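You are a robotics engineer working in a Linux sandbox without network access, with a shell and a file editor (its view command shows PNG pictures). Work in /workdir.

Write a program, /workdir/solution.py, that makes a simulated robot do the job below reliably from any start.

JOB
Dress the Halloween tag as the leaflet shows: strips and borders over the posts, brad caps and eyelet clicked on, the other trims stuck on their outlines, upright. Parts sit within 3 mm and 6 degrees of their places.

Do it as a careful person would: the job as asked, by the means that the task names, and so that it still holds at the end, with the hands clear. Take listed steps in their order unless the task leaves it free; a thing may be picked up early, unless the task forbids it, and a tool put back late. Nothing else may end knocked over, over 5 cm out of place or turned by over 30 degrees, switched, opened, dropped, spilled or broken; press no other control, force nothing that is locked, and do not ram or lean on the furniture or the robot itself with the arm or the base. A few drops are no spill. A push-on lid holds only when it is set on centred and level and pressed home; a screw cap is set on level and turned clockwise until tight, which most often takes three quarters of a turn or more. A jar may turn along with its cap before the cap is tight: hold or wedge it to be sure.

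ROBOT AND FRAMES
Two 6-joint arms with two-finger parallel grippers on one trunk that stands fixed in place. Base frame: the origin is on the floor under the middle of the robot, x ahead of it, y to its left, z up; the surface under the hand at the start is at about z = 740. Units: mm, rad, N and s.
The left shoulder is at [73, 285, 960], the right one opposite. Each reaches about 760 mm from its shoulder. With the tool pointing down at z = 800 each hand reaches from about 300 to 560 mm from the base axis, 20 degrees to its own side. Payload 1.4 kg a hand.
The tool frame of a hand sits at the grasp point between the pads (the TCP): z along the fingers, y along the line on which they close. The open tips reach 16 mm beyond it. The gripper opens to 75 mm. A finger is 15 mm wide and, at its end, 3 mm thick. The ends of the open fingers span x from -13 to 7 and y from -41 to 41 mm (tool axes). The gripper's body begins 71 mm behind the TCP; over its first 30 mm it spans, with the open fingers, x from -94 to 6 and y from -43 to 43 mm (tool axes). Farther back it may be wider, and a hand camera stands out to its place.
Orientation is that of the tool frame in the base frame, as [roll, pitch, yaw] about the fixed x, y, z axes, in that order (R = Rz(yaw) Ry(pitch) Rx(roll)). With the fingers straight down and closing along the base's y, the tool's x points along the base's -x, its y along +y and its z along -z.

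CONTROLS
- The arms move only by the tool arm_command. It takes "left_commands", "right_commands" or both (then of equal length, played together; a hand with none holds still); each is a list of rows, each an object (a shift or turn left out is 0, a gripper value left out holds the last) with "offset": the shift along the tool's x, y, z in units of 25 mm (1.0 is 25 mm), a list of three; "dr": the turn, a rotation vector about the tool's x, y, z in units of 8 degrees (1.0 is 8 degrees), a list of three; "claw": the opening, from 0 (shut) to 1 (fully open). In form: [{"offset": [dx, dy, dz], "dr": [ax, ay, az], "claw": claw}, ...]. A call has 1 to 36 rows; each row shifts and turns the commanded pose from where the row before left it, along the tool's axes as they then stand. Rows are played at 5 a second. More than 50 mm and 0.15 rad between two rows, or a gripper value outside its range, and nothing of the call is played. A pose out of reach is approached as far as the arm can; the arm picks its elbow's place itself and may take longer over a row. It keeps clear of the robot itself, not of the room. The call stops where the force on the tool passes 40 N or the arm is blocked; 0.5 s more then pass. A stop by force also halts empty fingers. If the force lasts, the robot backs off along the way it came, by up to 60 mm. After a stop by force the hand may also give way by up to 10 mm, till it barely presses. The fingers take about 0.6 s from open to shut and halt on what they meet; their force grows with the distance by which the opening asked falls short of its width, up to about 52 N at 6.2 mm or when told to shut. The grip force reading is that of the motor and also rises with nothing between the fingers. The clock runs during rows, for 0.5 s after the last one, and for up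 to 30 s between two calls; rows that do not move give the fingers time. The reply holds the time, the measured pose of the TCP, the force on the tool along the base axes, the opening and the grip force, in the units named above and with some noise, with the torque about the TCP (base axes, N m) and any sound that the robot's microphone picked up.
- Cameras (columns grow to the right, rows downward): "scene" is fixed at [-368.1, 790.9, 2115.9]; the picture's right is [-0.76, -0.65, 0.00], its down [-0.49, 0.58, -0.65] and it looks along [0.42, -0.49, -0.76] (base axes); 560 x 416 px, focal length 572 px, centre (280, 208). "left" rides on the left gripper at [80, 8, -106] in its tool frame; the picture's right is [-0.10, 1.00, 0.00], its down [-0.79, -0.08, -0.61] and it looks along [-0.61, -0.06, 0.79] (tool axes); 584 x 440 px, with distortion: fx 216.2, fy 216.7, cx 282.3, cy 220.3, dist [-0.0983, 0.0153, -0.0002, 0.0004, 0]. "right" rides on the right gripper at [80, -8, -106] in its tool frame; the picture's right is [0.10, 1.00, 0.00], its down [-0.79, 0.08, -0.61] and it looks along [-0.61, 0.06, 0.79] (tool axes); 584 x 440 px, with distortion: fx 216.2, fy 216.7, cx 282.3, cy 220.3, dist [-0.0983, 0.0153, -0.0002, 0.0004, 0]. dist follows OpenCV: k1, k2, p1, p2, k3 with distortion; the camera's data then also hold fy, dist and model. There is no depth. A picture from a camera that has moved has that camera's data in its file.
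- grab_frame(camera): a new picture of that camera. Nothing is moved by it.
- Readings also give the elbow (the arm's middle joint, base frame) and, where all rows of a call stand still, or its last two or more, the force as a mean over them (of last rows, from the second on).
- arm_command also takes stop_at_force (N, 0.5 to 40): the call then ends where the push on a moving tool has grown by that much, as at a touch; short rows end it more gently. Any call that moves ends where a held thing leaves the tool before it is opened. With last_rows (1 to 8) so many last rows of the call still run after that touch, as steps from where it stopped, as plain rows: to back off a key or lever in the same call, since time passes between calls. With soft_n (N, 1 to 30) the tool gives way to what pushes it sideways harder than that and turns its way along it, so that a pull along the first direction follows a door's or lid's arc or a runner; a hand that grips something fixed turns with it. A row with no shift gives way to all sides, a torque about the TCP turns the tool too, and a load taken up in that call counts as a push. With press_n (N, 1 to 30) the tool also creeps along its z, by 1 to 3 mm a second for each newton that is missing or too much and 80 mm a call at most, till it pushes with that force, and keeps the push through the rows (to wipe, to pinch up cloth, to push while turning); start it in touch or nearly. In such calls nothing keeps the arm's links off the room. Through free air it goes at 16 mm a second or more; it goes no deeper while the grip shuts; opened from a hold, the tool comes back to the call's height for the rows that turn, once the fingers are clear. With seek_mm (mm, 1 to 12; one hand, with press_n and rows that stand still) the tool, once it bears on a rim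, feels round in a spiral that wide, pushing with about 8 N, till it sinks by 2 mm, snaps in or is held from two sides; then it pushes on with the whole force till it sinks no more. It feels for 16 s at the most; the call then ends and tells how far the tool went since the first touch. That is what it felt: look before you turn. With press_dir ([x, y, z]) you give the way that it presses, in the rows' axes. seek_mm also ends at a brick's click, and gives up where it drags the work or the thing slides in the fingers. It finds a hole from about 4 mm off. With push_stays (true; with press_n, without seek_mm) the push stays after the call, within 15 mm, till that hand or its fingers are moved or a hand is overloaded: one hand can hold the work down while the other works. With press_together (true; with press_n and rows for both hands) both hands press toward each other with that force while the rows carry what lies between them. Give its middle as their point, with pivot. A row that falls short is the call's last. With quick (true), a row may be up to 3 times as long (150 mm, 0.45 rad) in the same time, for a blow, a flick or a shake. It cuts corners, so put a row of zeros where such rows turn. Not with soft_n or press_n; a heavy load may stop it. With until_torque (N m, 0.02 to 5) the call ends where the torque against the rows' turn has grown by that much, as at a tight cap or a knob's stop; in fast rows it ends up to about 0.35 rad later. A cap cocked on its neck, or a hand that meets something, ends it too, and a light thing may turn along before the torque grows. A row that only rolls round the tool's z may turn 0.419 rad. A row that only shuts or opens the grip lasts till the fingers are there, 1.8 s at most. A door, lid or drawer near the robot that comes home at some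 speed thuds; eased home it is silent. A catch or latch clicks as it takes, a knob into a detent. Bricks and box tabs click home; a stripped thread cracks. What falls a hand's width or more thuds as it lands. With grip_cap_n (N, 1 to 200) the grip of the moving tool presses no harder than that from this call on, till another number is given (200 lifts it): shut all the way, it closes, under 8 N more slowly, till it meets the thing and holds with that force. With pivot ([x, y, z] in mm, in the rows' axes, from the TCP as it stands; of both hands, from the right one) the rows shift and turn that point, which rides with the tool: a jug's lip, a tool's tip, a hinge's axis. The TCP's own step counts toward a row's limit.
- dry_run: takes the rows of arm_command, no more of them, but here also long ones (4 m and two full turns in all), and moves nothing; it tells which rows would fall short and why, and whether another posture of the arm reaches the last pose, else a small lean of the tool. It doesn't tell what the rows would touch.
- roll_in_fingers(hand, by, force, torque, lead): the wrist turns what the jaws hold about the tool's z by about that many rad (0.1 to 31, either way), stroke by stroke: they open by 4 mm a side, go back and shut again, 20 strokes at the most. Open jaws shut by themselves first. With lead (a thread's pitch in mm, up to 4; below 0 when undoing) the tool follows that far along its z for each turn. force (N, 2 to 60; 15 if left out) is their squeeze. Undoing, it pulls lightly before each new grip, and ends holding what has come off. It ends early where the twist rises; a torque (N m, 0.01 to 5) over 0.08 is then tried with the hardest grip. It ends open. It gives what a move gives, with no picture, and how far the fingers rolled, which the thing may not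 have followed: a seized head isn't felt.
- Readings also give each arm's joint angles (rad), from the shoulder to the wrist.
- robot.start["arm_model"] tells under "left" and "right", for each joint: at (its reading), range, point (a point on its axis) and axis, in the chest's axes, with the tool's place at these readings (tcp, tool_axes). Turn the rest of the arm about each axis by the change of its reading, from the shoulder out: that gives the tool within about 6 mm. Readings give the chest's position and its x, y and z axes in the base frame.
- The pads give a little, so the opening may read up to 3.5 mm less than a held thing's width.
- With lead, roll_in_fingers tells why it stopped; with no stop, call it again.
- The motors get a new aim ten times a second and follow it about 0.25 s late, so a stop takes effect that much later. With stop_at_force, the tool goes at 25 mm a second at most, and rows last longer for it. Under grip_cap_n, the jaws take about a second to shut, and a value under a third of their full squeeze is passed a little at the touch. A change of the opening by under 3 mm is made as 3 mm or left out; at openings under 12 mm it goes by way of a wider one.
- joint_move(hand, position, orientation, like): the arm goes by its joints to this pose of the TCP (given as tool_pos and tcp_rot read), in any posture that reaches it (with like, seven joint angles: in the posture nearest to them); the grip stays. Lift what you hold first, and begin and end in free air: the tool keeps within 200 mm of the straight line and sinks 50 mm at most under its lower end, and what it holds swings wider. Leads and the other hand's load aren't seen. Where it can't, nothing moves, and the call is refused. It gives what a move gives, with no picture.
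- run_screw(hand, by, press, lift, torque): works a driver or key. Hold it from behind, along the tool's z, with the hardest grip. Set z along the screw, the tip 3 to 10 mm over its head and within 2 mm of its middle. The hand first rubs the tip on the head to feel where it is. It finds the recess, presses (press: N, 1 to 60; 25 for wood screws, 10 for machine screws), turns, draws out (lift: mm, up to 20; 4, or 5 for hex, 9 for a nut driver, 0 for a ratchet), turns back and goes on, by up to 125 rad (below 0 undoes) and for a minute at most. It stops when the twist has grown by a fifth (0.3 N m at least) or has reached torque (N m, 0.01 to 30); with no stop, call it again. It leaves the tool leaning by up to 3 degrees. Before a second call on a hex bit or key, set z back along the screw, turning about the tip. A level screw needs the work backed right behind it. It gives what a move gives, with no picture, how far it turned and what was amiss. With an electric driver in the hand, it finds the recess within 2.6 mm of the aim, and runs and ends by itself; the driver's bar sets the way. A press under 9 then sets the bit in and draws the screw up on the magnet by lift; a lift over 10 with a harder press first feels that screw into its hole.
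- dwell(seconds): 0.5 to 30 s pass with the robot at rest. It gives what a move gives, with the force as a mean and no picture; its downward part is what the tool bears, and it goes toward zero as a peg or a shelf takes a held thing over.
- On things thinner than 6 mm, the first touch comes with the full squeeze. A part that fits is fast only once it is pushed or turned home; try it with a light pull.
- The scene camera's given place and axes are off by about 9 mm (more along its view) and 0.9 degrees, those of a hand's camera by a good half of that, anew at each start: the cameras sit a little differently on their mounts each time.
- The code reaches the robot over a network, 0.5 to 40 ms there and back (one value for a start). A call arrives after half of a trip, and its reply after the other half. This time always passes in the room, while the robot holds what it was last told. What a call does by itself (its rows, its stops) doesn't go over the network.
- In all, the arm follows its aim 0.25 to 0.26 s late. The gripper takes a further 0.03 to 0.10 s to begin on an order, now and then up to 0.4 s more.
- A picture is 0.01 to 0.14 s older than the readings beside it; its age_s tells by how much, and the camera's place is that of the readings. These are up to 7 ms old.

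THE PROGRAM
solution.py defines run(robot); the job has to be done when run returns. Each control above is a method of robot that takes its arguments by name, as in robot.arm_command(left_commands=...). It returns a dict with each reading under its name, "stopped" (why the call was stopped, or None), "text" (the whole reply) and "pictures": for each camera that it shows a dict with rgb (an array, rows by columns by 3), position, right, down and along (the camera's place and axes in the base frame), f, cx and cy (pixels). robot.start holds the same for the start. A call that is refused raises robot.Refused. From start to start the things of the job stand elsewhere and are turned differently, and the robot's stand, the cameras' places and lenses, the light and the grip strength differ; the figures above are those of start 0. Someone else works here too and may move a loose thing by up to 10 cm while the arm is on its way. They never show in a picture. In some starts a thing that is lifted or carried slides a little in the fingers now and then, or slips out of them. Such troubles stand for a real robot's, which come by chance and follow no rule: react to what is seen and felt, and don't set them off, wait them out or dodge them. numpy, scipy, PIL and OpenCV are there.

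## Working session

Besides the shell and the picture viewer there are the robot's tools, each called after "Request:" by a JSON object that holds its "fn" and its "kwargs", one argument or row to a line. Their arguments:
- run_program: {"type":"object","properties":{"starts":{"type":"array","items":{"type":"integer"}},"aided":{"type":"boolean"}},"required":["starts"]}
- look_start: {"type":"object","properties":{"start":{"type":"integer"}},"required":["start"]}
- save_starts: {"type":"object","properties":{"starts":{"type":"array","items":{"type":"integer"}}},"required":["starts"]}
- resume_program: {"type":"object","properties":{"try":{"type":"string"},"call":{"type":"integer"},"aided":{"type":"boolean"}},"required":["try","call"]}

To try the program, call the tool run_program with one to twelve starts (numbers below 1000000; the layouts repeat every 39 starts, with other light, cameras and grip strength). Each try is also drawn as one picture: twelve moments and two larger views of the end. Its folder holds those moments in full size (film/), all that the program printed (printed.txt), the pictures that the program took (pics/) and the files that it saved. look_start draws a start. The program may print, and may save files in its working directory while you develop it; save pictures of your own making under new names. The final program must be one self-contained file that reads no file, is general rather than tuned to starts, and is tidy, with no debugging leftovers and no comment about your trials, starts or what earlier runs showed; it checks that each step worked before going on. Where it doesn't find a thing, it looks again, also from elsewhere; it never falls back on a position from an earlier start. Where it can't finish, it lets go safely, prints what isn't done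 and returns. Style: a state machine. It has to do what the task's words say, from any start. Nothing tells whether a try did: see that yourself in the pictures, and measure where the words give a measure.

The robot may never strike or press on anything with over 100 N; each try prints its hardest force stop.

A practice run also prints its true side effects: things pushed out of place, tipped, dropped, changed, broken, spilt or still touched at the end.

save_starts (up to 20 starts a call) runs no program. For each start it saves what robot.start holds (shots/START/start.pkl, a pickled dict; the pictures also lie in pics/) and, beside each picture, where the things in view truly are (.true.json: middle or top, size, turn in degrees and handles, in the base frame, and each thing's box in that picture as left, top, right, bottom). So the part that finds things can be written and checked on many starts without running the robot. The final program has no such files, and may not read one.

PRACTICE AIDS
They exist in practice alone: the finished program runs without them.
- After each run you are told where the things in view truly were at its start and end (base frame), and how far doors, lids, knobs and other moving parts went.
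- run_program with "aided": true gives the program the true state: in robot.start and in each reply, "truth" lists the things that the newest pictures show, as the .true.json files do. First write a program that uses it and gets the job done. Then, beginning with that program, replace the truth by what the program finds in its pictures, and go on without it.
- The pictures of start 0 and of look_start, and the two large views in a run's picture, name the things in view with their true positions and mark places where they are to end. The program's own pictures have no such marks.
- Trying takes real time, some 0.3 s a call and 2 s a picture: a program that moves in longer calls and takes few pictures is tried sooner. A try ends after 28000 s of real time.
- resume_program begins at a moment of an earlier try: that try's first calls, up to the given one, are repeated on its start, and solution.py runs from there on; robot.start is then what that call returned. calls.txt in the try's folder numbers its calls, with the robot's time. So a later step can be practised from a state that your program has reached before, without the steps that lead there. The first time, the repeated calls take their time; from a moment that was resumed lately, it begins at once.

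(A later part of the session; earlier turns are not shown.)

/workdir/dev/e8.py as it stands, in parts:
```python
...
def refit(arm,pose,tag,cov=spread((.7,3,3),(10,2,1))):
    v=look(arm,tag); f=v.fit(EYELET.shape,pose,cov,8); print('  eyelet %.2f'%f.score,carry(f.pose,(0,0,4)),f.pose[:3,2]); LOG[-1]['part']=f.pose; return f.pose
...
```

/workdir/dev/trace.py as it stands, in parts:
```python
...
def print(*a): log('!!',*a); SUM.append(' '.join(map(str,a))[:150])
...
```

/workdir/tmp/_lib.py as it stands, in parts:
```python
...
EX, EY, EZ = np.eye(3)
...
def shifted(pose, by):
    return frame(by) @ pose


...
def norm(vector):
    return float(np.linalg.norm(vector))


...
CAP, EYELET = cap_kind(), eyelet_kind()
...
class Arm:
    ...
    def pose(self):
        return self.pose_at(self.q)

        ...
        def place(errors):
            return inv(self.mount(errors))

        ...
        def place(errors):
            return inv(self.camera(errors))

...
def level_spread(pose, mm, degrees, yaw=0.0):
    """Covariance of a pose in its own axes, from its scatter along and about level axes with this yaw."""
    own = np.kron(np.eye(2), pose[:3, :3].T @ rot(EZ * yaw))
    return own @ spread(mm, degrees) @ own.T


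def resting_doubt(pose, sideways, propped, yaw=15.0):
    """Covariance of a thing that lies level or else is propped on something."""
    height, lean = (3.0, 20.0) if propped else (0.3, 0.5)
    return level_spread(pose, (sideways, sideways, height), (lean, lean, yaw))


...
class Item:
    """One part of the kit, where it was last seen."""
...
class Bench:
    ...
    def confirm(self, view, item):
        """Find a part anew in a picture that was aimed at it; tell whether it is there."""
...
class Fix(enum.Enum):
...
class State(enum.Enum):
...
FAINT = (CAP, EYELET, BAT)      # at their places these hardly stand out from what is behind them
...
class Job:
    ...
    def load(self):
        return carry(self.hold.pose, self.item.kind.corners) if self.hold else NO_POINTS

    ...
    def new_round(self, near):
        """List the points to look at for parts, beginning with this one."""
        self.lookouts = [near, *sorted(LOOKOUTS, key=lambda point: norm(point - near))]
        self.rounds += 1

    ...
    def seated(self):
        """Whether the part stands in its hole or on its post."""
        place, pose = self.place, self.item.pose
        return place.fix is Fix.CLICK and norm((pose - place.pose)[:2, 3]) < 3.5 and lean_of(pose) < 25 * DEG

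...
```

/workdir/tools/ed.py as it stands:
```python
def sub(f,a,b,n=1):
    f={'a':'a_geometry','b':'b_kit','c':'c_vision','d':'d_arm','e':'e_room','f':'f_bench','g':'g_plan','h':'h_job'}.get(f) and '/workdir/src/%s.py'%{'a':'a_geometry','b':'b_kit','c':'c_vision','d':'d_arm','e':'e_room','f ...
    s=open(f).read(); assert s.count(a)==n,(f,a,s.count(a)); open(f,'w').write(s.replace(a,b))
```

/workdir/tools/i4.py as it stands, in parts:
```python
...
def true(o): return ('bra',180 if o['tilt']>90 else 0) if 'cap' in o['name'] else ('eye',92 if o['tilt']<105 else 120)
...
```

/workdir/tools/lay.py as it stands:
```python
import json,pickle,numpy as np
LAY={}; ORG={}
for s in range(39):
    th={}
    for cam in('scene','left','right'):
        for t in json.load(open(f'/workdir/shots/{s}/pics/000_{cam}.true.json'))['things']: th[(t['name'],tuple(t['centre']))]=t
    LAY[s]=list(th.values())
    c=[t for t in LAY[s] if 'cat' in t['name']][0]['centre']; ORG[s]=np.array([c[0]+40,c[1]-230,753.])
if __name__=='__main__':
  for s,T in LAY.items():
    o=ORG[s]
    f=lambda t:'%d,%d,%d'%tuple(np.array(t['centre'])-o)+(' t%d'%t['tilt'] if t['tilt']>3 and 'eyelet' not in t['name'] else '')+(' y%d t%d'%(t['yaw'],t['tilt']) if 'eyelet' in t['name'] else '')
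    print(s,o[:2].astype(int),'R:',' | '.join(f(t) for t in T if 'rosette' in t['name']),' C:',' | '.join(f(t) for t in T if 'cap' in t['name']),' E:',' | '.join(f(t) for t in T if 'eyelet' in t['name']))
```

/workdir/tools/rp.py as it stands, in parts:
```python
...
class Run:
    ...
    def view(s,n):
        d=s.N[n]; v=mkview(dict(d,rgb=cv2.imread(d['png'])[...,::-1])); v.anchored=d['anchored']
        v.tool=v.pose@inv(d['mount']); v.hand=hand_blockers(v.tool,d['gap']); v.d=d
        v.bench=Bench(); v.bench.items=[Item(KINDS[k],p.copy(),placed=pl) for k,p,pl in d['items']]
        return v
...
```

```bash
cd /workdir && cp -r src tmp/src_bak9 && grep -n "class Place" -A14 src/*.py | cut -c1-170; ls -d runs/* | awk -F'start' '{n=$2+0; if (n%39==12) print $0}'; cat tools/pl.py; cat src/g_plan.py
```

```text
src/g_plan.py:13:class Place:
src/g_plan.py-14-    """Where a part is to go, and how it is fixed there."""
src/g_plan.py-15-    kind: Kind
src/g_plan.py-16-    pose: np.ndarray
src/g_plan.py-17-    fix: Fix
src/g_plan.py-18-    item: Item = None
src/g_plan.py-19-    tries: int = 0
src/g_plan.py-20-
src/g_plan.py-21-
src/g_plan.py-22-def leaflet():
src/g_plan.py-23-    """The places in the order of the leaflet."""
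src/g_plan.py-24-    return [Place(STRIP, flat(-12, -50, 0), Fix.POSTS), Place(STRIP, flat(-12, 50, 0), Fix.POSTS),
src/g_plan.py-25-            Place(BONES, flat(76, 0, 3), Fix.POSTS), Place(PUMPKINS, flat(-100, 0, 3), Fix.POSTS),
src/g_plan.py-26-            *(Place(CAP, flat(*post, 6), Fix.CLICK) for post in POSTS),
src/g_plan.py-27-            Place(CAT, flat(33, 0, 0), Fix.GLUE), Place(BAT, flat(48.7, -10, 5), Fix.GLUE),
runs/027_start12
runs/039_start402
runs/041_start441
runs/050_start558
from rp import *
class Rb:
    def __init__(s,n): s.start=pickle.load(open(f'/workdir/shots/{n}/start.pkl','rb'))
def state(run,n):
    R=Run(run); rb=Rb(0); arms=[Arm(rb,'left'),Arm(rb,'right')]
    for a in arms:
        d=[v for v in R.V if v['side']==a.side and v['n']<=n][-1]; a.errors,a.from_base,a.given_mount,a.q=d['errors'].copy(),d['from_base'],d['given_mount'],d['q']; a.parked=d['n']!=n
    i=[k for k,v in enumerate(R.V) if v['n']==n][0]; d=R.V[min(i+1,len(R.V)-1)]
    B=Bench(); B.items=[Item(KINDS[k],p.copy(),placed=pl) for k,p,pl in d['items']]
    return arms,B
def show(P,plan):
    if not plan: return None
    put=P.put(plan.arm,plan.hold,plan.place)
    return '%s c%.1f pick %s %s gap %.0f q3 %.2f -> %s %s lean %.0f put %s q3 %.2f'%(plan.arm.side,plan.cost,plan.pick.tool[:3,3],ytr(plan.pick.tool),plan.pick.gap,plan.arm.joints_for(plan.pick.tool)[2],plan.place.fix.name,plan.place.pose[:3,3],lean_of(plan.place.pose)/DEG,ytr(put.tool),plan.arm.joints_for(put.tool)[2])
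def tryplan(run,n,k,near=None):
    arms,B=state(run,n); place=leaflet()[k]; its=B.loose(place.kind); it=min(its,key=lambda i:norm(i.middle[:2]-(near or (0,0))))
    print(run,n,it.kind.name,it.pose[:3,3],'lean %.0f head %.0f'%(lean_of(it.pose)/DEG,math.atan2(it.pose[1,2],it.pose[0,2])/DEG),[a.base()[:3,3] for a in arms])
    for m in (False,True):
        P=Planner(arms,B,it,m); print('  ',m,show(P,P.plan(place)))
    return arms,B,it,place,P


# ---------------------------------------------------------------- planning a move

class Fix(enum.Enum):
    POSTS = "over its posts"
    CLICK = "clicked on"
    GLUE = "stuck on"
    NONE = "set aside"


@dataclass(eq=False)
class Place:
    """Where a part is to go, and how it is fixed there."""
    kind: Kind
    pose: np.ndarray
    fix: Fix
    item: Item = None
    tries: int = 0


def leaflet():
    """The places in the order of the leaflet."""
    return [Place(STRIP, flat(-12, -50, 0), Fix.POSTS), Place(STRIP, flat(-12, 50, 0), Fix.POSTS),
            Place(BONES, flat(76, 0, 3), Fix.POSTS), Place(PUMPKINS, flat(-100, 0, 3), Fix.POSTS),
            *(Place(CAP, flat(*post, 6), Fix.CLICK) for post in POSTS),
            Place(CAT, flat(33, 0, 0), Fix.GLUE), Place(BAT, flat(48.7, -10, 5), Fix.GLUE),
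            Place(POISON, flat(-20, 20.5, 0), Fix.GLUE), Place(VENOM, flat(-20, -20.5, 0), Fix.GLUE),
            *(Place(kind, flat(-59, y, 0), Fix.GLUE) for kind, y in zip(ROSETTES, (28, 0, -28))),
            Place(EYELET, flat(*EYELET_HOLE, 0), Fix.CLICK)]


@dataclass(eq=False)
class Hold:
    pose: np.ndarray        # of the part, in the tool's frame
    width: float
    cost: float = 0.0


@dataclass
class Stance:
    cost: float
    tool: np.ndarray
    gap: float              # how far the fingers may open there


@dataclass
class Plan:
    cost: float
    arm: Arm
    hold: Hold
    pick: Stance
    place: Place
    sighted: bool = False   # it was made after a close look at the part


TILTS = (-33, -26, -17, -8, 0, 8, 16, 22, 28, 34, 39, 44, 48)       # degrees; beyond them the hand meets the ground
ROLLS = [(4, 0), *itertools.product((7, 10, 13, 16, 19), (-1.5, 0))]    # degrees, and mm that the fingertips stay higher
PAD = pairs(7, TIP, -7, TIP, -32, -13, 7, -13)                      # a finger's inner face, in the tool's x and z
PAD_EDGES = ConvexHull(PAD).equations
PAD_SPOTS = np.stack(np.meshgrid(np.arange(-10, 9, 0.5), np.arange(4, 18, 0.2)), -1).reshape(-1, 2)
PICK_GAPS = ((14, 3, 0.0), (14, 1, 0.3), (10, 1, 0.7), (6, 1, 1.8), (3, 0, 4.0))    # opening beyond the width, margin, cost
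PUT_GAPS = ((11, 2, 0.0), (7, 2, 0.05), (7, 1, 0.2), (4, 1, 0.7), (3, 0, 1.5))
ENGAGED = 8.0           # a part whose holes are this low on the posts may be let go
HOVER = 22.0
BORDER_RESTS = [(35, 230), (-10, 0), (-50, 0)]       # on the nearer stand, or across the two strips
LYING = {kind: 92 if kind is EYELET else 90 for kind in (CAP, EYELET, *ROSETTES)}     # degrees of lean


def cheapest(options):
    return min(filter(None, options), key=lambda option: option.cost, default=None)


def tilt_cost(degrees):
    return ((degrees - 6) / 30) ** 2


def strain(q):
    """How awkward the arm stands."""
    near = np.maximum(0.25 - np.minimum(q - JOINT_LOW, JOINT_HIGH - q), 0).sum()
    straight = (max(0.0, 1.05 - q[2]) / 0.28) ** 2 + (max(0.0, ELBOW_STEADY - q[2]) / 0.11) ** 2
    return straight + 4 * near + 0.2 * abs(q[5]) + 0.3 * abs(q[4] - math.pi / 2)


def upward(tilt):
    """The vertical in the x and z of a tool that is tilted by so many degrees."""
    return -np.array([math.sin(tilt * DEG), math.cos(tilt * DEG)])


@functools.lru_cache(None)
def pad_spot(wall, tilt, *floors):
    """Where on the pads the middle of a part's wall lies best, and what the rest of the wall costs.

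    The tool has this tilt against the part.  Each floor is a tilt against the ground and how far
    below the middle of the wall the fingers may then reach.
    """
    spots = PAD_SPOTS
    for against, depth in floors:
        spots = spots[(spots @ upward(against)) - (PAD @ upward(against)).min() <= depth]
    if not len(spots):
        return None, math.inf
    samples = spots[:, None] + np.linspace(-0.5, 0.5, 7)[:, None] * (wall[1] - wall[0]) * upward(tilt)
    inside = -1.5 * np.log(np.exp((samples @ PAD_EDGES[:, :2].T + PAD_EDGES[:, 2]) / 1.5).sum(-1))
    cover = (1 - np.exp(-np.maximum(inside + 1, 0) / 2.5)).mean(1)
    x, z = spots[cover.argmax()]
    return np.array([x, 0, z]), 0.5 / max(cover.max() - 0.12, 1e-3)


def slants(place):
    """By how many degrees a part may lean when it is brought to this place."""
    if place.fix is Fix.NONE:
        return (0, 5, -5, 9, -9) + (15, -15, 22, -22) * (lean_of(place.pose) < 0.1) if place.kind.round else (0,)
    if place.fix is Fix.POSTS:
        return (0, *(side * slant for slant in (3, 6, 8, 10, 12, 14) for side in (1, -1)))
    return (0, 7, 10, 12, 14, 16, 18) if place.kind is EYELET else (0,)


def standing(kind, lean):
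    """How high the middle of its wall lies when a round part leans by so many degrees."""
    return float(((EZ * np.mean(kind.wall) - kind.corners) @ tipped(lean)[2]).max())


@functools.lru_cache(None)
def flat_holds(kind):
    """Holds of a flat part.  A rolled hand reaches farther, but its upper finger must go deep or it slips over the edge."""
    middle, holds = np.mean(kind.wall), []
    rolls = [(0, 0), (0, 1.7)] + [(side * roll, lift) for side in (1, -1) for roll, lift in ROLLS] * (kind.tips < 0)
    for (x, y, heading, width), flip, tilt, (roll, lift) in itertools.product(kind.grips, (-90, 90), TILTS, rolls):
        spot, cost = pad_spot(kind.wall, tilt, (tilt, middle - kind.tips - lift))
        if cost < 5:
            turn = tool_turn((heading + flip) * DEG, tilt * DEG, roll * DEG)
            tool = frame((x, y, middle - width / 2 * abs(turn[2, 1])) - turn @ spot, turn)
            cost += 2 * tilt_cost(tilt) + abs(roll) * (0.35 + 0.1 * lift) + math.hypot(x, y) / 25
            if kind.tips < 0 or kind is BAT:        # the camera must see the holes, or the wing tips, well
                cost += max(0, tilt - 28) / 3 + max(0, abs(roll) - 10) / 3
            holds.append(Hold(inv(tool), width, cost))
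    return sorted(holds, key=lambda hold: hold.cost)


def end_holds(kind):
    """Holds of a lying part by its two ends, for where no finger fits beside it."""
    low, high = kind.corners[:, 2].min(), kind.corners[:, 2].max()
    turns = [spin(0, side * math.pi / 2) @ spin(2, tilt * DEG) for side in (1, -1) for tilt in (0, 5, 10)]
    return [Hold(frame(EZ * depth - turn @ EZ * (low + high) / 2, turn), high - low, depth - 3)
            for depth in (9.5, 11, 12.5) for turn in turns]


@functools.lru_cache(None)
def round_holds(kind, lean, goal_lean, final, leans):
    """Holds that take a round part from one lean to another; all angles in degrees."""
    middle, holds = np.mean(kind.wall), {}
    for tilt, sign, goal_sign, slant, lift in itertools.product(TILTS, (1, -1), (1, -1), leans, (0, 2.0, 3.0, 4.0)):
        against = (tilt + sign * lean + 180) % 360 - 180
        put_tilt = (against - goal_sign * goal_lean - slant + 180) % 360 - 180
        if TILTS[0] - 1 <= put_tilt <= TILTS[-1] + 1:
            depth = middle - kind.tips if final else standing(kind, goal_sign * goal_lean + slant) - 1.5
            spot, cost = pad_spot(kind.wall, against, (tilt, standing(kind, lean) - 1.5 - lift), (put_tilt, depth))
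            if cost < 5:
                turn = tool_turn(0, against * DEG)
                hold = Hold(inv(frame(EZ * middle - turn @ spot, turn)), 2 * kind.radius,
                            cost + tilt_cost(tilt) + tilt_cost(put_tilt))
                holds.setdefault((against, *spot), hold)
    return sorted([*holds.values(), *end_holds(kind) * (lean == goal_lean == LYING[EYELET])], key=lambda hold: hold.cost)


def resting(kind, x, y, lean=0, heading=0.0):
    """The place of a part that is set aside on the board."""
    turn = tipped(lean, heading)
    return Place(kind, frame((x, y, BOARD_Z + standing(kind, lean)) - turn @ EZ * np.mean(kind.wall), turn), Fix.NONE)


class Planner:
    """Chooses the hand, the hold and the poses that bring one part toward its place."""

    def __init__(self, arms, bench, item, bold):
        self.arms, self.item, self.kind, self.failed = arms, item, item.kind, bench.failed[item.kind]
        self.margin, self.spare = (0.01, 0.0) if bold else (0.06, 0.8)      # rad to the joints' limits, mm under the hand
        self.poses = {arm: arm.pose for arm in arms}
        self.relief = Relief(bench.bodies(but=item))
        self.spins = np.array([flat(0, 0, 0, turn * DEG) for turn in range(0, 360, 15 if self.kind.round else 360)])
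        self.here = Place(self.kind, item.pose, Fix.NONE)
        if self.kind.round:
            lean = round(lean_of(item.pose) / DEG) * is_propped(item.pose) or 90 * round(lean_of(item.pose) / DEG / 90)
            turn = tipped(LYING[self.kind] if lean == 90 else lean, math.atan2(item.pose[1, 2], item.pose[0, 2]) * (0 < lean < 180))
            self.here.pose = frame(item.middle - turn @ self.kind.middle, turn)
        self.pick, self.put, self.direct = map(functools.lru_cache(None), (self.pick, self.put, self.direct))

    def stance(self, arm, tools, costs, width, gaps, room, rise=0.0):
        """The best of these tool poses that is in reach and clear, if need be by rising.

        It is better for being like the pose that the hand has, and worse for being like one that has failed.
        """
        def like(other):
            apart = np.linalg.norm(tools[:, :3, 3] - other[:3, 3], axis=1)
            return np.exp(((tools[:, :3, :3] * other[:3, :3]).sum((1, 2)) - 3) / 0.12 - (apart / 90) ** 2)

        options, best = [], None
        costs = costs + 0.6 * (1 - like(self.poses[arm])) + 2.5 * sum(map(like, self.failed))
        for k in np.flatnonzero((tools[:, 2, 2] < -0.6) & (abs(tools[:, 2, 1]) < 0.45)):
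            q = arm.joints_for(tools[k], self.margin)
            if q is not None:
                options.append((costs[k] + strain(q) + self.kind.round * abs(tools[k, 2, 1]) * 8, tools[k]))
        for cost, tool in sorted(options, key=first):
            if best and cost > best.cost:
                break
            lack = max(0.0, room - self.relief.room(tool, width, 0))
            if lack <= rise and any(True for _ in reachable(arm, shifted(tool, EZ * HOVER), 5, 11, self.margin / 2)):
                for extra, margin, price in gaps:
                    needed = max(lack, room - self.relief.room(tool, min(width + extra, FULL_GAP), margin))
                    if needed <= rise:
                        best = cheapest([best, Stance(cost + price + 0.2 * needed, shifted(tool, EZ * needed), width + extra)])
                    if needed <= lack:
                        break
        return best

    def pick(self, arm, hold, place, askew=False):
        """Where the tool must stand to take the part."""
        turns = [about(self.kind.middle, EX * roll * DEG) for roll in ((0, 7, -7, 12, -12) if askew else (0,))]
        tools = np.concatenate([place.pose @ self.spins @ turn @ inv(hold.pose) for turn in turns])
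        return self.stance(arm, tools, 0.0, hold.width, PICK_GAPS, self.spare * (self.kind.tips > 0))

    def put(self, arm, hold, place, lenient=False):
        """Where the tool must stand for the part to be at its place; once it is held, less room will do."""
        kind, back, room = self.kind, inv(hold.pose), -0.3 if lenient else 0.6
        closing = unit(back[:3, 1] * (1, 1, 0))
        axis = closing if kind.round else np.cross(closing, EZ)
        upright = place.pose @ self.spins @ flat(0, 0, 0, math.atan2(closing[0], closing[1]) * kind.round)
        poses = np.concatenate([upright @ about(kind.anchors.mean(0), axis * slant * DEG) for slant in slants(place)])
        if place.fix is Fix.NONE:
            poses[:, 2, 3] = 0.3 + carry(place.pose, kind.corners)[:, 2].min() - (poses[:, 2, :3] @ kind.corners.T).min(1)
        rise, costs = 3.0 if place.fix is Fix.NONE else 2.0 * lenient, np.abs(slants(place)).repeat(len(upright)) / 5
        if place.fix is Fix.POSTS:
            poses[:, 2, 3] += 1.5
            rise, room, costs = ENGAGED - 1.5 - place.pose[2, 3], room - 0.3, np.maximum(costs, costs ** 2 / 1.6)
        return self.stance(arm, poses @ back, costs, hold.width, PUT_GAPS, room, rise)

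    def direct(self, start, place):
        """The best single move from one place to another, or None."""
        kind, best = self.kind, None
        leans = (round(lean_of(end.pose) / DEG) for end in (start, place))
        askew = kind.round and start is self.here and place.fix is Fix.NONE and lean_of(start.pose) < 45 * DEG
        holds = round_holds(kind, *leans, place.fix is not Fix.NONE, slants(place)) if kind.round else flat_holds(kind)
        for hold, arm in itertools.product(holds, self.arms):
            if best and hold.cost > best.cost - 1.0:
                break
            pick = self.pick(arm, hold, start, askew)
            put = pick and self.put(arm, hold, place)
            if put:
                best = cheapest([best, Plan(hold.cost + pick.cost + put.cost + 0.3 * arm.parked, arm, hold, pick, place)])
        return best

    def spots(self):
        """Free spots on the board, the handiest first."""
        grid = np.stack(np.meshgrid(np.arange(-150, 130, 10), np.arange(-290, 300, 10)), -1).reshape(-1, 2)
        around = np.concatenate([ring(radius, 2 * radius) for radius in range(2, 51 if self.kind is CAT else 31, 4)])
        free, spots = grid[(self.relief.height(grid[:, None] + around) == BOARD_Z).all(1)], []
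        for spot in sorted(free, key=lambda spot: norm(spot) + 0.5 * norm(spot - self.item.middle[:2])):
            if all(norm(spot - other) > 55 for other in spots):
                spots.append(spot)
        return spots[:8]

    def rests(self):
        """Places where the part may be set aside, in groups, each with where it would have to go next."""
        kind = self.kind
        if not kind.round:
            raised_spots = [(x, y) for owner, x, y in STANDS if owner is kind] + BORDER_RESTS * (kind in (BONES, PUMPKINS))
            stands = [Place(kind, flat(x, y, STAND_Z), Fix.NONE) for x, y in raised_spots]
            for group in (stands, *([resting(kind, *spot, 0, yaw * DEG) for yaw in (0, 45, -45, 90, -90)] for spot in self.spots)):
                yield [(rest, None) for rest in group if norm(rest.pose[:3, 3] - self.item.pose[:3, 3]) > 8
                       and self.relief.over(carry(rest.pose, kind.filling * 1.1), 3) > -0.5]
            return
        if kind is not EYELET and lean_of(self.item.pose) < 125 * DEG:
            yield from ([(resting(kind, *spot), None)] for spot in self.spots)
        for spot in self.spots:
            upright = None if kind is EYELET else resting(kind, *spot)
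            lying = (resting(kind, *spot, LYING[kind], heading * DEG) for heading in range(0, 360, 30))
            yield [(rest, upright) for rest in lying if norm(carry(rest.pose, EZ * 30) - carry(self.item.pose, EZ * 30)) > 15]

    def by_rest(self, reach, place):
        """The best move to a rest from which the part can go on; reach gives the move to a rest."""
        def onward(*stops):
            stops = list(filter(None, stops))
            plans = (self.direct(a, b) for a, b in zip(stops, stops[1:]))
            return sum(plan.cost if plan else math.inf for plan in plans)

        found = []
        for group in self.rests():
            ahead = [(onward(rest, then, place), rest) for rest, then in group if then is None or reach(rest)]
            plans = [(cost, reach(rest)) for cost, rest in ahead if cost < math.inf]
            found += filter(None, [cheapest(replace(plan, cost=plan.cost + cost) for cost, plan in plans if plan)])
            if len(found) == 4:
                break
        return cheapest(found)

    def plan(self, place):
        """The next move; where the direct one is awkward, a way over a rest is weighed against it."""
        plan = self.direct(self.here, place)
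        if plan and (plan.cost < 10.5 or self.kind.round):
            return plan
        plan = cheapest([plan, self.by_rest(lambda rest: self.direct(self.here, rest), place)])
        if plan is None and lean_of(self.here.pose) > 125 * DEG and norm(self.item.middle[:2] - self.spots[0]) > 50:
            return self.direct(self.here, resting(self.kind, *self.spots[0], 180))      # first to where there is room to turn it over
        return plan

    def again(self, old):
        """A move to the same end as the old one, after a closer look, if that is still free."""
        free = old.place.fix is not Fix.NONE or self.relief.over(carry(old.place.pose, self.kind.filling), 5) > -1
        return self.direct(self.here, old.place) if free else None

    def aside(self, arm, hold, place):
        """Where a part that is in the hand can be set aside."""
        def reach(rest):
            put = self.put(arm, hold, rest)
            return put and Plan(put.cost, arm, hold, None, rest)

        return self.by_rest(reach, place)


def viewpoint(arms, relief, point, turn):
    """A hand and a pose from which its camera looks at a point, if it can from a side turned by so much."""
    options = []
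    for arm, yaw, tilt, distance in itertools.product(arms, range(-90, 91, 30), (-10, 5, 20, 35), (200, 240)):
        away = point - carry(arm.base(), (60, -300 * arm.sign, 0))
        rotation, mount = tool_turn(math.atan2(away[1], away[0]) + yaw * DEG, tilt * DEG), arm.mount()
        tool = frame(point - rotation @ (mount[:3, 2] * distance + mount[:3, 3]), rotation)
        tool = raised(tool, np.r_[BODY_SKIN, FINGERTIP], relief.highest + 18)
        q = arm.joints_for(tool, 0.1)
        if q is not None and relief.room(tool, FULL_GAP, 5) > 8:
            cost = strain(q) + abs(yaw - turn) / 40 + tilt / 20 + distance / 50 + 0.5 * arm.parked
            cost += 5 * (not arm.sees_past_plate(tool, point))
            options.append((cost, arm, tool))
    return min(options, key=first, default=(0, None, None))[1:]
```

```bash
cd /workdir && cat > tmp/e.py <<'EOF'
from ed import sub
sub('f','''            return pose is not None
        return item in self.items and item.distance < math.inf
''','''            return pose is not None
        if item in self.items and item.distance == math.inf and item.kind is CAP:     # its side may mirror the board
            fit = self.fit(view, item, resting_doubt(item.pose, 3.0, False), 4.0)
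            if fit.score > 0.56 and fit.count > 10:
                item.pose, item.distance = fit.pose, norm((fit.pose - view.pose)[:3, 3])
        return item in self.items and item.distance < math.inf
''')
sub('g','''    tries: int = 0

''','''    tries: int = 0
    left: bool = False      # a part was left standing here without a click

''')
sub('h','''    def fault(self, view, place):
        """By how much a placed part is off, as a share of what is allowed; None if it cannot be seen."""
        item = place.item or self.item
        scatter = ((2, 2, 1.5), 2.5) if place.fix is Fix.POSTS else ((2, 2, 0.3), (0.6, 0.6, 3))
        fit = self.bench.fit(view, item, level_spread(item.pose, *scatter), 3.5)
        seen = fit.score > 0.33 if item.kind in FAINT else fit.sure and (fit.score > 0.56 or place.fix is Fix.GLUE)
        if not (seen and view.anchored):
            return None
        item.pose = fit.pose
''','''    def refit(self, view, place):
        """Find a part anew at its place; the fit, or None if it is not seen there."""
        item = place.item or self.item
        scatter = ((2, 2, 1.5), 2.5) if place.fix is Fix.POSTS else ((2, 2, 0.3), (0.6, 0.6, 3))
        fit = self.bench.fit(view, item, level_spread(item.pose, *scatter), 3.5)
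        seen = fit.score > 0.33 if item.kind in FAINT else fit.sure and (fit.score > 0.56 or place.fix is Fix.GLUE)
        item.pose = fit.pose if seen else item.pose
        return fit if seen else None

    def fault(self, view, place):
        """By how much a placed part is off, as a share of what is allowed; None if it cannot be seen."""
        item, fit = place.item or self.item, view.anchored and self.refit(view, place)
        if not fit:
            return None
''')
sub('h','''        found = self.seated() and self.fault(view, place) is not None or self.bench.confirm(view, item)
''','''        found = self.seated() and self.refit(view, place) or self.bench.confirm(view, item)
''')
sub('h','''        if not items:
            self.new_round(place.pose[:3, 3])
        return State.CHOOSE
''','''        if not items:
            self.new_round(place.pose[:3, 3])
        if not items and place.left:        # there the search would overlook it
            self.bench.items.append(Item(place.kind, shifted(place.pose, EZ * UNCLICKED)))
        return State.CHOOSE
''')
sub('h','''            item.pose = shifted(place.pose, EZ * 1.5)
''','''            item.pose, place.left = shifted(place.pose, EZ * UNCLICKED), True
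''')
sub('h','''FIRM_SQUEEZE = 48.0 ''','''UNCLICKED = 1.5         # mm that a part stands higher before it clicks
FIRM_SQUEEZE = 48.0 ''')
EOF
PYTHONPATH=tools python tmp/e.py && diff -r tmp/src_bak9 src | head -90; cat runs/050_start558/printed.txt | tail; grep "APPROACH\|!!\|confirm\|CHOOSE .*bra" runs/050_start558/trace.txt | cut -c1-170 | head -70; cat src/e_room.py
```

```text
diff -r tmp/src_bak9/f_bench.py src/f_bench.py
229a230,233
>         if item in self.items and item.distance == math.inf and item.kind is CAP:     # its side may mirror the board
>             fit = self.fit(view, item, resting_doubt(item.pose, 3.0, False), 4.0)
>             if fit.score > 0.56 and fit.count > 10:
>                 item.pose, item.distance = fit.pose, norm((fit.pose - view.pose)[:3, 3])
diff -r tmp/src_bak9/g_plan.py src/g_plan.py
19a20
>     left: bool = False      # a part was left standing here without a click
diff -r tmp/src_bak9/h_job.py src/h_job.py
33a34
> UNCLICKED = 1.5         # mm that a part stands higher before it clicks
187,188c188,189
<     def fault(self, view, place):
<         """By how much a placed part is off, as a share of what is allowed; None if it cannot be seen."""
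---
>     def refit(self, view, place):
>         """Find a part anew at its place; the fit, or None if it is not seen there."""
193c194,200
<         if not (seen and view.anchored):
---
>         item.pose = fit.pose if seen else item.pose
>         return fit if seen else None
> 
>     def fault(self, view, place):
>         """By how much a placed part is off, as a share of what is allowed; None if it cannot be seen."""
>         item, fit = place.item or self.item, view.anchored and self.refit(view, place)
>         if not fit:
195d201
<         item.pose = fit.pose
280a287,288
>         if not items and place.left:        # there the search would overlook it
>             self.bench.items.append(Item(place.kind, shifted(place.pose, EZ * UNCLICKED)))
302c310
<         found = self.seated() and self.fault(view, place) is not None or self.bench.confirm(view, item)
---
>         found = self.seated() and self.refit(view, place) or self.bench.confirm(view, item)
440c448
<             item.pose = shifted(place.pose, EZ * 1.5)
---
>             item.pose, place.left = shifted(place.pose, EZ * UNCLICKED), True
Setback in carry: the bone border sits badly in the fingers
The tag is dressed.
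calls 248 sim 358 real 528 cpu 36 tries [1, 1, 2, 1, 2]
[37 t48 r67 c5] CHOOSE bra(-203,-123,0) ora(38,-190,0) bra(-211,-268,0) eye(-203,-199,92) bra(-18,-341,0) pur(-36,-246,0) gre(-15,-285,0)
[37 t48 r67 c5] APPROACH strip right at [  -1.9 -105.    18.7] 0/28/0 gap 28 cost 4.6 to POSTS [-12. -50.   0.]
     confirm True strip [  -0.1 -105.2    3.1] lean 0 yaw -0 
[68 t83 r125 c7] CHOOSE bra(-203,-123,0) ora(38,-190,0) bra(-211,-268,0) eye(-203,-199,92) bra(-18,-341,0) pur(-36,-245,0) gre(-15,-285,0)
[68 t83 r125 c7] APPROACH strip left at [  0.2 105.   18.5] 0/16/0 gap 28 cost 3.2 to POSTS [-12.  50.   0.]
     confirm True strip [  0.  104.9   3.1] lean 0 yaw 0 
[98 t120 r190 c9] APPROACH bone border left at [ 33.6 229.1  14.8] 90/-8/-7 gap 34 cost 8.9 to POSTS [76.  0.  3.]
     confirm True bone border [ 34.3 230.1   2.8] lean 1 yaw 0 
!! Setback in carry: the bone border sits badly in the fingers
[123 t176 r289 c28] APPROACH bone border left at [ 31.6 234.5  15.6] -90/28/7 gap 34 cost 9.1 to POSTS [76.  0.  3.]
     confirm True bone border [ 34.2 229.9   2.9] lean 0 yaw -0 
[154 t217 r348 c32] APPROACH pumpkin border left at [ 94.9 179.8  15.7] -90/22/16 gap 30 cost 17.4 to POSTS [-100.    0.    3.]
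     confirm True pumpkin border [ 99.3 231.3   2.8] lean 0 yaw 0 
[182 t254 r402 c34] APPROACH eyelet right at [-207.2 -205.9    4.2] 56/8/0 gap 32 cost 11.5 to NONE [-136.5 -138.     4.3]
     confirm True eyelet [-202.9 -199.8   -3.7] lean 92 yaw -121 
[206 t290 r437 c35] CHOOSE bra(-203,-122,0) ora(38,-190,0) bra(-211,-268,0) eye(-135,-138,92) bra(-18,-341,0) pur(-36,-245,0) gre(-15,-285,0) bra(-24,-327,0)
[206 t290 r437 c35] APPROACH eyelet left at [-147.6 -146.2   13.2] -147/-33/0 gap 32 cost 9.5 to CLICK [104.   0.   0.]
     confirm True eyelet [-133.6 -138.9    4.3] lean 92 yaw -149 
[239 t346 r515 c36] CHOOSE bra(-203,-122,0) ora(38,-190,0) bra(-211,-268,0) bra(-18,-341,0) pur(-36,-245,0) gre(-15,-285,0) bra(-24,-327,0)
!! The tag is dressed.


# ---------------------------------------------------------------- keeping clear

def blocks(half_x, half_y, top, *centres):
    return [prism(box(-half_x, half_x, -half_y, half_y) + centre, BOARD_Z, top) for centre in pairs(*centres)]


# What is built onto the board: the tag with its posts and its nest, and the stands that the parts come on.
POST_BODIES = [prism(ring(2.5, 8, post), 0, POST_HEIGHT) for post in POSTS]
FIXTURES = [prism(BOARD, TABLE_Z, BOARD_Z), prism(TAG_OUTLINE, BOARD_Z, 0), *POST_BODIES,
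            *blocks(11, 3, 0, 65, 63, 65, -63, -82, 63, -82, -63), *blocks(3, 10, 0, 123, 24, 123, -24, -123, 24, -123, -24),
            *blocks(5, 5, STAND_Z, 60, 105, 60, -105, -60, 105, -60, -105), *blocks(6, 6, STAND_Z, 35, 200, 35, 260),
            *blocks(10.5, 6, STAND_Z, 100, 200, 100, 260), *blocks(21, 32, STAND_Z, -40, 230),
            *blocks(3, 11, STAND_Z, -124, 230), *blocks(9, 12, STAND_Z, 95, -190, 95, -270),
            *blocks(9, 9, STAND_Z, 20, -170, 20, -230, 20, -290), *blocks(10, 10, STAND_Z, -60, -230)]
LEAFLET_FOOT, LEAFLET_LEAN, LEAFLET_TOP, LEAFLET_HALF_WIDTH = 164, 25 * DEG, 262, 212
LEAFLET = pairs(0, -13, 128, 262, 200, -13).repeat(2, 0)
LEAFLET = np.c_[LEAFLET[:, 0] + LEAFLET_FOOT, [LEAFLET_HALF_WIDTH, -LEAFLET_HALF_WIDTH] * 3, LEAFLET[:, 1]]
FLOOR = at_height(box(-600, TABLE_FRONT, -700, 700), TABLE_Z)
CLOTH = prism(pairs(150, -470, 170, -420, 210, -397, 258, -352, 330, -400, 330, -560, 165, -550), TABLE_Z, 40)
WALL = prism(box(-520, 360, -700, -610), TABLE_Z, 1000)
BODY_ROOM = 4.0


def skin(rings, pitch):
    """Points round a body that is given as rectangles: z, x range, y range."""
    return np.concatenate([edge(box(*cut[1:]), cut[0], LIGHT, pitch)[:, :3] for cut in rings] +
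                          [at_height(box(*cut[1:]), cut[0]) for cut in rings])


FINGER_SKIN = np.r_[skin(finger_rings(TIP, 12, 9, 6, 3, 0), 3.5), skin(finger_rings(-4, -8, -13, -18, -24, -32), 7)]
BODY_SKIN = np.r_[skin([(-43, -92, 8, -36, 36), (-64, -94, 11, -45, 45), (-125, -94, 11, -45, 45), (-190, -94, 11, -45, 45)], 18),
                  skin([(z, 66, 102, -24, 24) for z in (-97, -138)], 10)]


@functools.lru_cache(256)
def finger_points(gap):
    return np.r_[FINGER_SKIN + EY * gap / 2, (FINGER_SKIN + EY * gap / 2) * (1, -1, 1)]


class Relief:
    """The heights of all that a hand must keep off, as maps with cells of 1 mm."""

    CORNER, CELLS = np.array([-520, -700]), (880, 1400)

    def __init__(self, bodies):
        heights = np.full(self.CELLS, TABLE_Z, np.float32)
        self.highest = max(corners[:, 2].max() for corners in bodies)
        for corners in sorted([*bodies, CLOTH, WALL], key=lambda corners: corners[:, 2].max()):
            outline = np.round((corners[:, :2] - self.CORNER)[:, ::-1] * 8).astype(np.int32)
            cv2.fillConvexPoly(heights, cv2.convexHull(outline), float(corners[:, 2].max()), shift=3)
        x, y = (np.arange(count) + low for count, low in zip(self.CELLS, self.CORNER))
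        slope = np.minimum((x[x > LEAFLET_FOOT] - LEAFLET_FOOT) / math.tan(LEAFLET_LEAN) + TABLE_Z + 10, LEAFLET_TOP)
        heights[np.ix_(x > LEAFLET_FOOT, abs(y) < LEAFLET_HALF_WIDTH)] = slope[:, None]
        self.maps = {0: heights}

    def height(self, points, margin=0):
        """The ground under points, taking in what stands up to the margin aside."""
        if margin not in self.maps:
            self.maps[margin] = cv2.dilate(self.maps[0], cv2.getStructuringElement(cv2.MORPH_ELLIPSE, (2 * margin + 1,) * 2))
        cells = np.clip(np.round(np.asarray(points)[..., :2] - self.CORNER).astype(int), 0, np.array(self.CELLS) - 1)
        return self.maps[margin][cells[..., 0], cells[..., 1]]

    def over(self, points, margin=0):
        return (points[..., 2] - self.height(points, margin)).min(-1)

    def room(self, tool, gap, margin=1):
        """How far the hand could sink from this pose before it touches."""
        return min(self.over(carry(tool, finger_points(round(gap))), margin), self.over(carry(tool, BODY_SKIN), 5) - BODY_ROOM)


def raised(tool, points, level):
    """The tool lifted until none of these points that ride with it is under the level."""
    return shifted(tool, EZ * max(0.0, level - carry(tool, points)[:, 2].min()))


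def reachable(arm, pose, step, most, margin=0.0):
    """The poses in reach, of those that lie step by step from this one toward the arm's handiest spot."""
    toward = unit((carry(arm.base(), (350, -220 * arm.sign, 0)) - pose[:3, 3]) * (1, 1, 0))
    poses = (shifted(pose, toward * by) for by in range(0, most, step))
    return (pose for pose in poses if arm.joints_for(pose, margin) is not None)


def within_reach(arm, pose):
    """A pose in the air, or if need be one a little beside it."""
    return next(reachable(arm, pose, 3, 16), pose)


def route(arm, relief, start, goal, gap, load=NO_POINTS):
    """Joint angles that lead from one pose over everything to another, or None."""
    points = np.r_[finger_points(round(gap))[::3], BODY_SKIN, load]
    level = relief.highest + 12

    def leg(a, b):
        ends = arm.joints_for(a), arm.joints_for(b)
        if ends[0] is None or ends[1] is None:
            return None
        count = int(max(norm(b[:3, 3] - a[:3, 3]) / 28, abs(ends[1] - ends[0]).max() / 0.085, norm(rotvec(inv(a) @ b)) / 0.085)) + 2
        goals = []
        for time in np.arange(1, count + 1) / count:
            share = time - math.sin(2 * math.pi * time) / (4 * math.pi)
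            swung = arm.pose_at(ends[0] + (ends[1] - ends[0]) * share)
            straight = frame(a[:3, 3] + (b[:3, 3] - a[:3, 3]) * share, swung[:3, :3])
            for pose in (raised(straight, points, level), raised(swung, points, level)):
                q = arm.joints_for(pose)
                if q is not None and relief.over(carry(pose, points), 5) > 3:
                    break
            else:
                return None
            goals.append(q)
        return goals

    up, down = (next(reachable(arm, raised(end, points, level), 5, 60), None) for end in (start, goal))
    if up is None or down is None:
        return None
    hubs = [arm.base() @ frame((x, -arm.sign * y, z), tool_turn(arm.sign * yaw * DEG, 10 * DEG))
            for x, y, z, yaw in ((360, 230, 850, 15), (330, 300, 940, 0), (340, 100, 900, 35))]
    for stops in ([], *([hub] for hub in hubs), *([shifted(up, EZ * 70), hub, shifted(down, EZ * 70)] for hub in hubs)):
        stops = [up, *stops, down]
        legs = [leg(a, b) for a, b in zip(stops, stops[1:])]
        if None not in legs:
            rise = [arm.joints_for(blend(start, up, share)) for share in (0.1, 0.25, 0.5, 0.8, 1, 1)]
            fall = [arm.joints_for(blend(down, goal, share)) for share in (0.4, 0.75, 1)]
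            goals = rise * int(up[2, 3] > start[2, 3] + 4) + sum(legs, []) + fall * int(down[2, 3] > goal[2, 3] + 1)
            return [q for q in goals if q is not None]
    return None
```

```bash
cd /workdir && ls shots | tr '\n' ' '; python - <<'EOF'
import json,glob,os,sys
sys.path.insert(0,'tools')
from lay import ORG
print(ORG[12])
for d in sorted(glob.glob('shots/*'),key=lambda p:int(p.split('/')[-1])):
    n=int(d.split('/')[-1])
    if n%39!=12: continue
    seen={}
    for f in glob.glob(d+'/pics/*.true.json'):
        T=json.load(open(f)); T=T if isinstance(T,list) else T.get('things',T)
        for t in T: seen[t['name'],tuple(t.get('centre',()))]=t
    print(n,[(k[0],k[1]) for k in seen if 'cap' in k[0] or 'leaflet' in k[0] or 'eyelet' in k[0]])
EOF
grep -h "cap" runs/027_start12/*.txt runs/039_start402/*.txt runs/041_start441/*.txt 2>/dev/null | grep -v "APPROACH\|fit\|confirm\|hold" | cut -c1-250 | head -20; ls runs/041_start441
```

```text
0 1 10 11 12 13 14 15 16 17 18 19 2 20 21 22 23 24 25 26 27 28 29 3 30 31 32 33 34 35 36 37 38 4 5 6 7 8 9 [540.  85. 753.]
12 [('brad cap', (336.0, -38.0, 746.0)), ('brad cap', (759.0, -153.0, 746.0)), ('brad cap', (328.0, -183.0, 746.0)), ('brad cap', (514.0, -242.0, 754.0)), ('tufted eyelet', (331.0, -123.0, 749.0))]
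left True True; right True True; cannot see brad cap [ 743.3 -150.3  732.3]
No brad cap is in reach; looking again. x2
DEV skip brad cap
!! No brad cap is in reach; looking again.
!! No brad cap is in reach; looking again.
!! DEV skip brad cap
calls.txt
film
film.png
moves.pkl
pics
printed.txt
solution.py
trace.txt
views.pkl
```

Request:
{"fn": "look_start", "kwargs": {
  "start": 12
}}

```text
t: 0.0
left_tool_pos: [311.9, 119.7, 982.5]
left_tcp_rot: [3.137, 0.008, 3.138]
left_force: [-0.1, 0.7, 0.4]
left_ft_torque: [-0.03, 0.01, 0.03]
left_finger_gap: 75.1
left_finger_force: 0.0
left_joint angles: [0.55, 0.284, 0.0, 1.489, 1.365, 1.578, 0.548]
left_elbow: [140.1, 250.9, 1213.0]
right_tool_pos: [312.5, -115.1, 962.7]
right_tcp_rot: [3.129, 0.0, -3.141]
right_force: [-0.7, -0.3, 0.1]
right_ft_torque: [0.02, -0.02, -0.01]
right_finger_gap: 75.1
right_finger_force: 0.0
right_joint angles: [0.553, 0.29, 0.0, 1.56, 1.283, 1.56, 0.553]
right_elbow: [141.1, -250.0, 1213.0]
chest position: [0.1, 0.0, 960.0]
chest axes: [[1.0, 0.0, 0.0], [0.0, 1.0, 0.0], [0.0, 0.0, 1.0]]
pictures: runs/053_start12/pics/000_scene.png, runs/053_start12/pics/000_right.png, runs/053_start12/pics/000_left.png
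```

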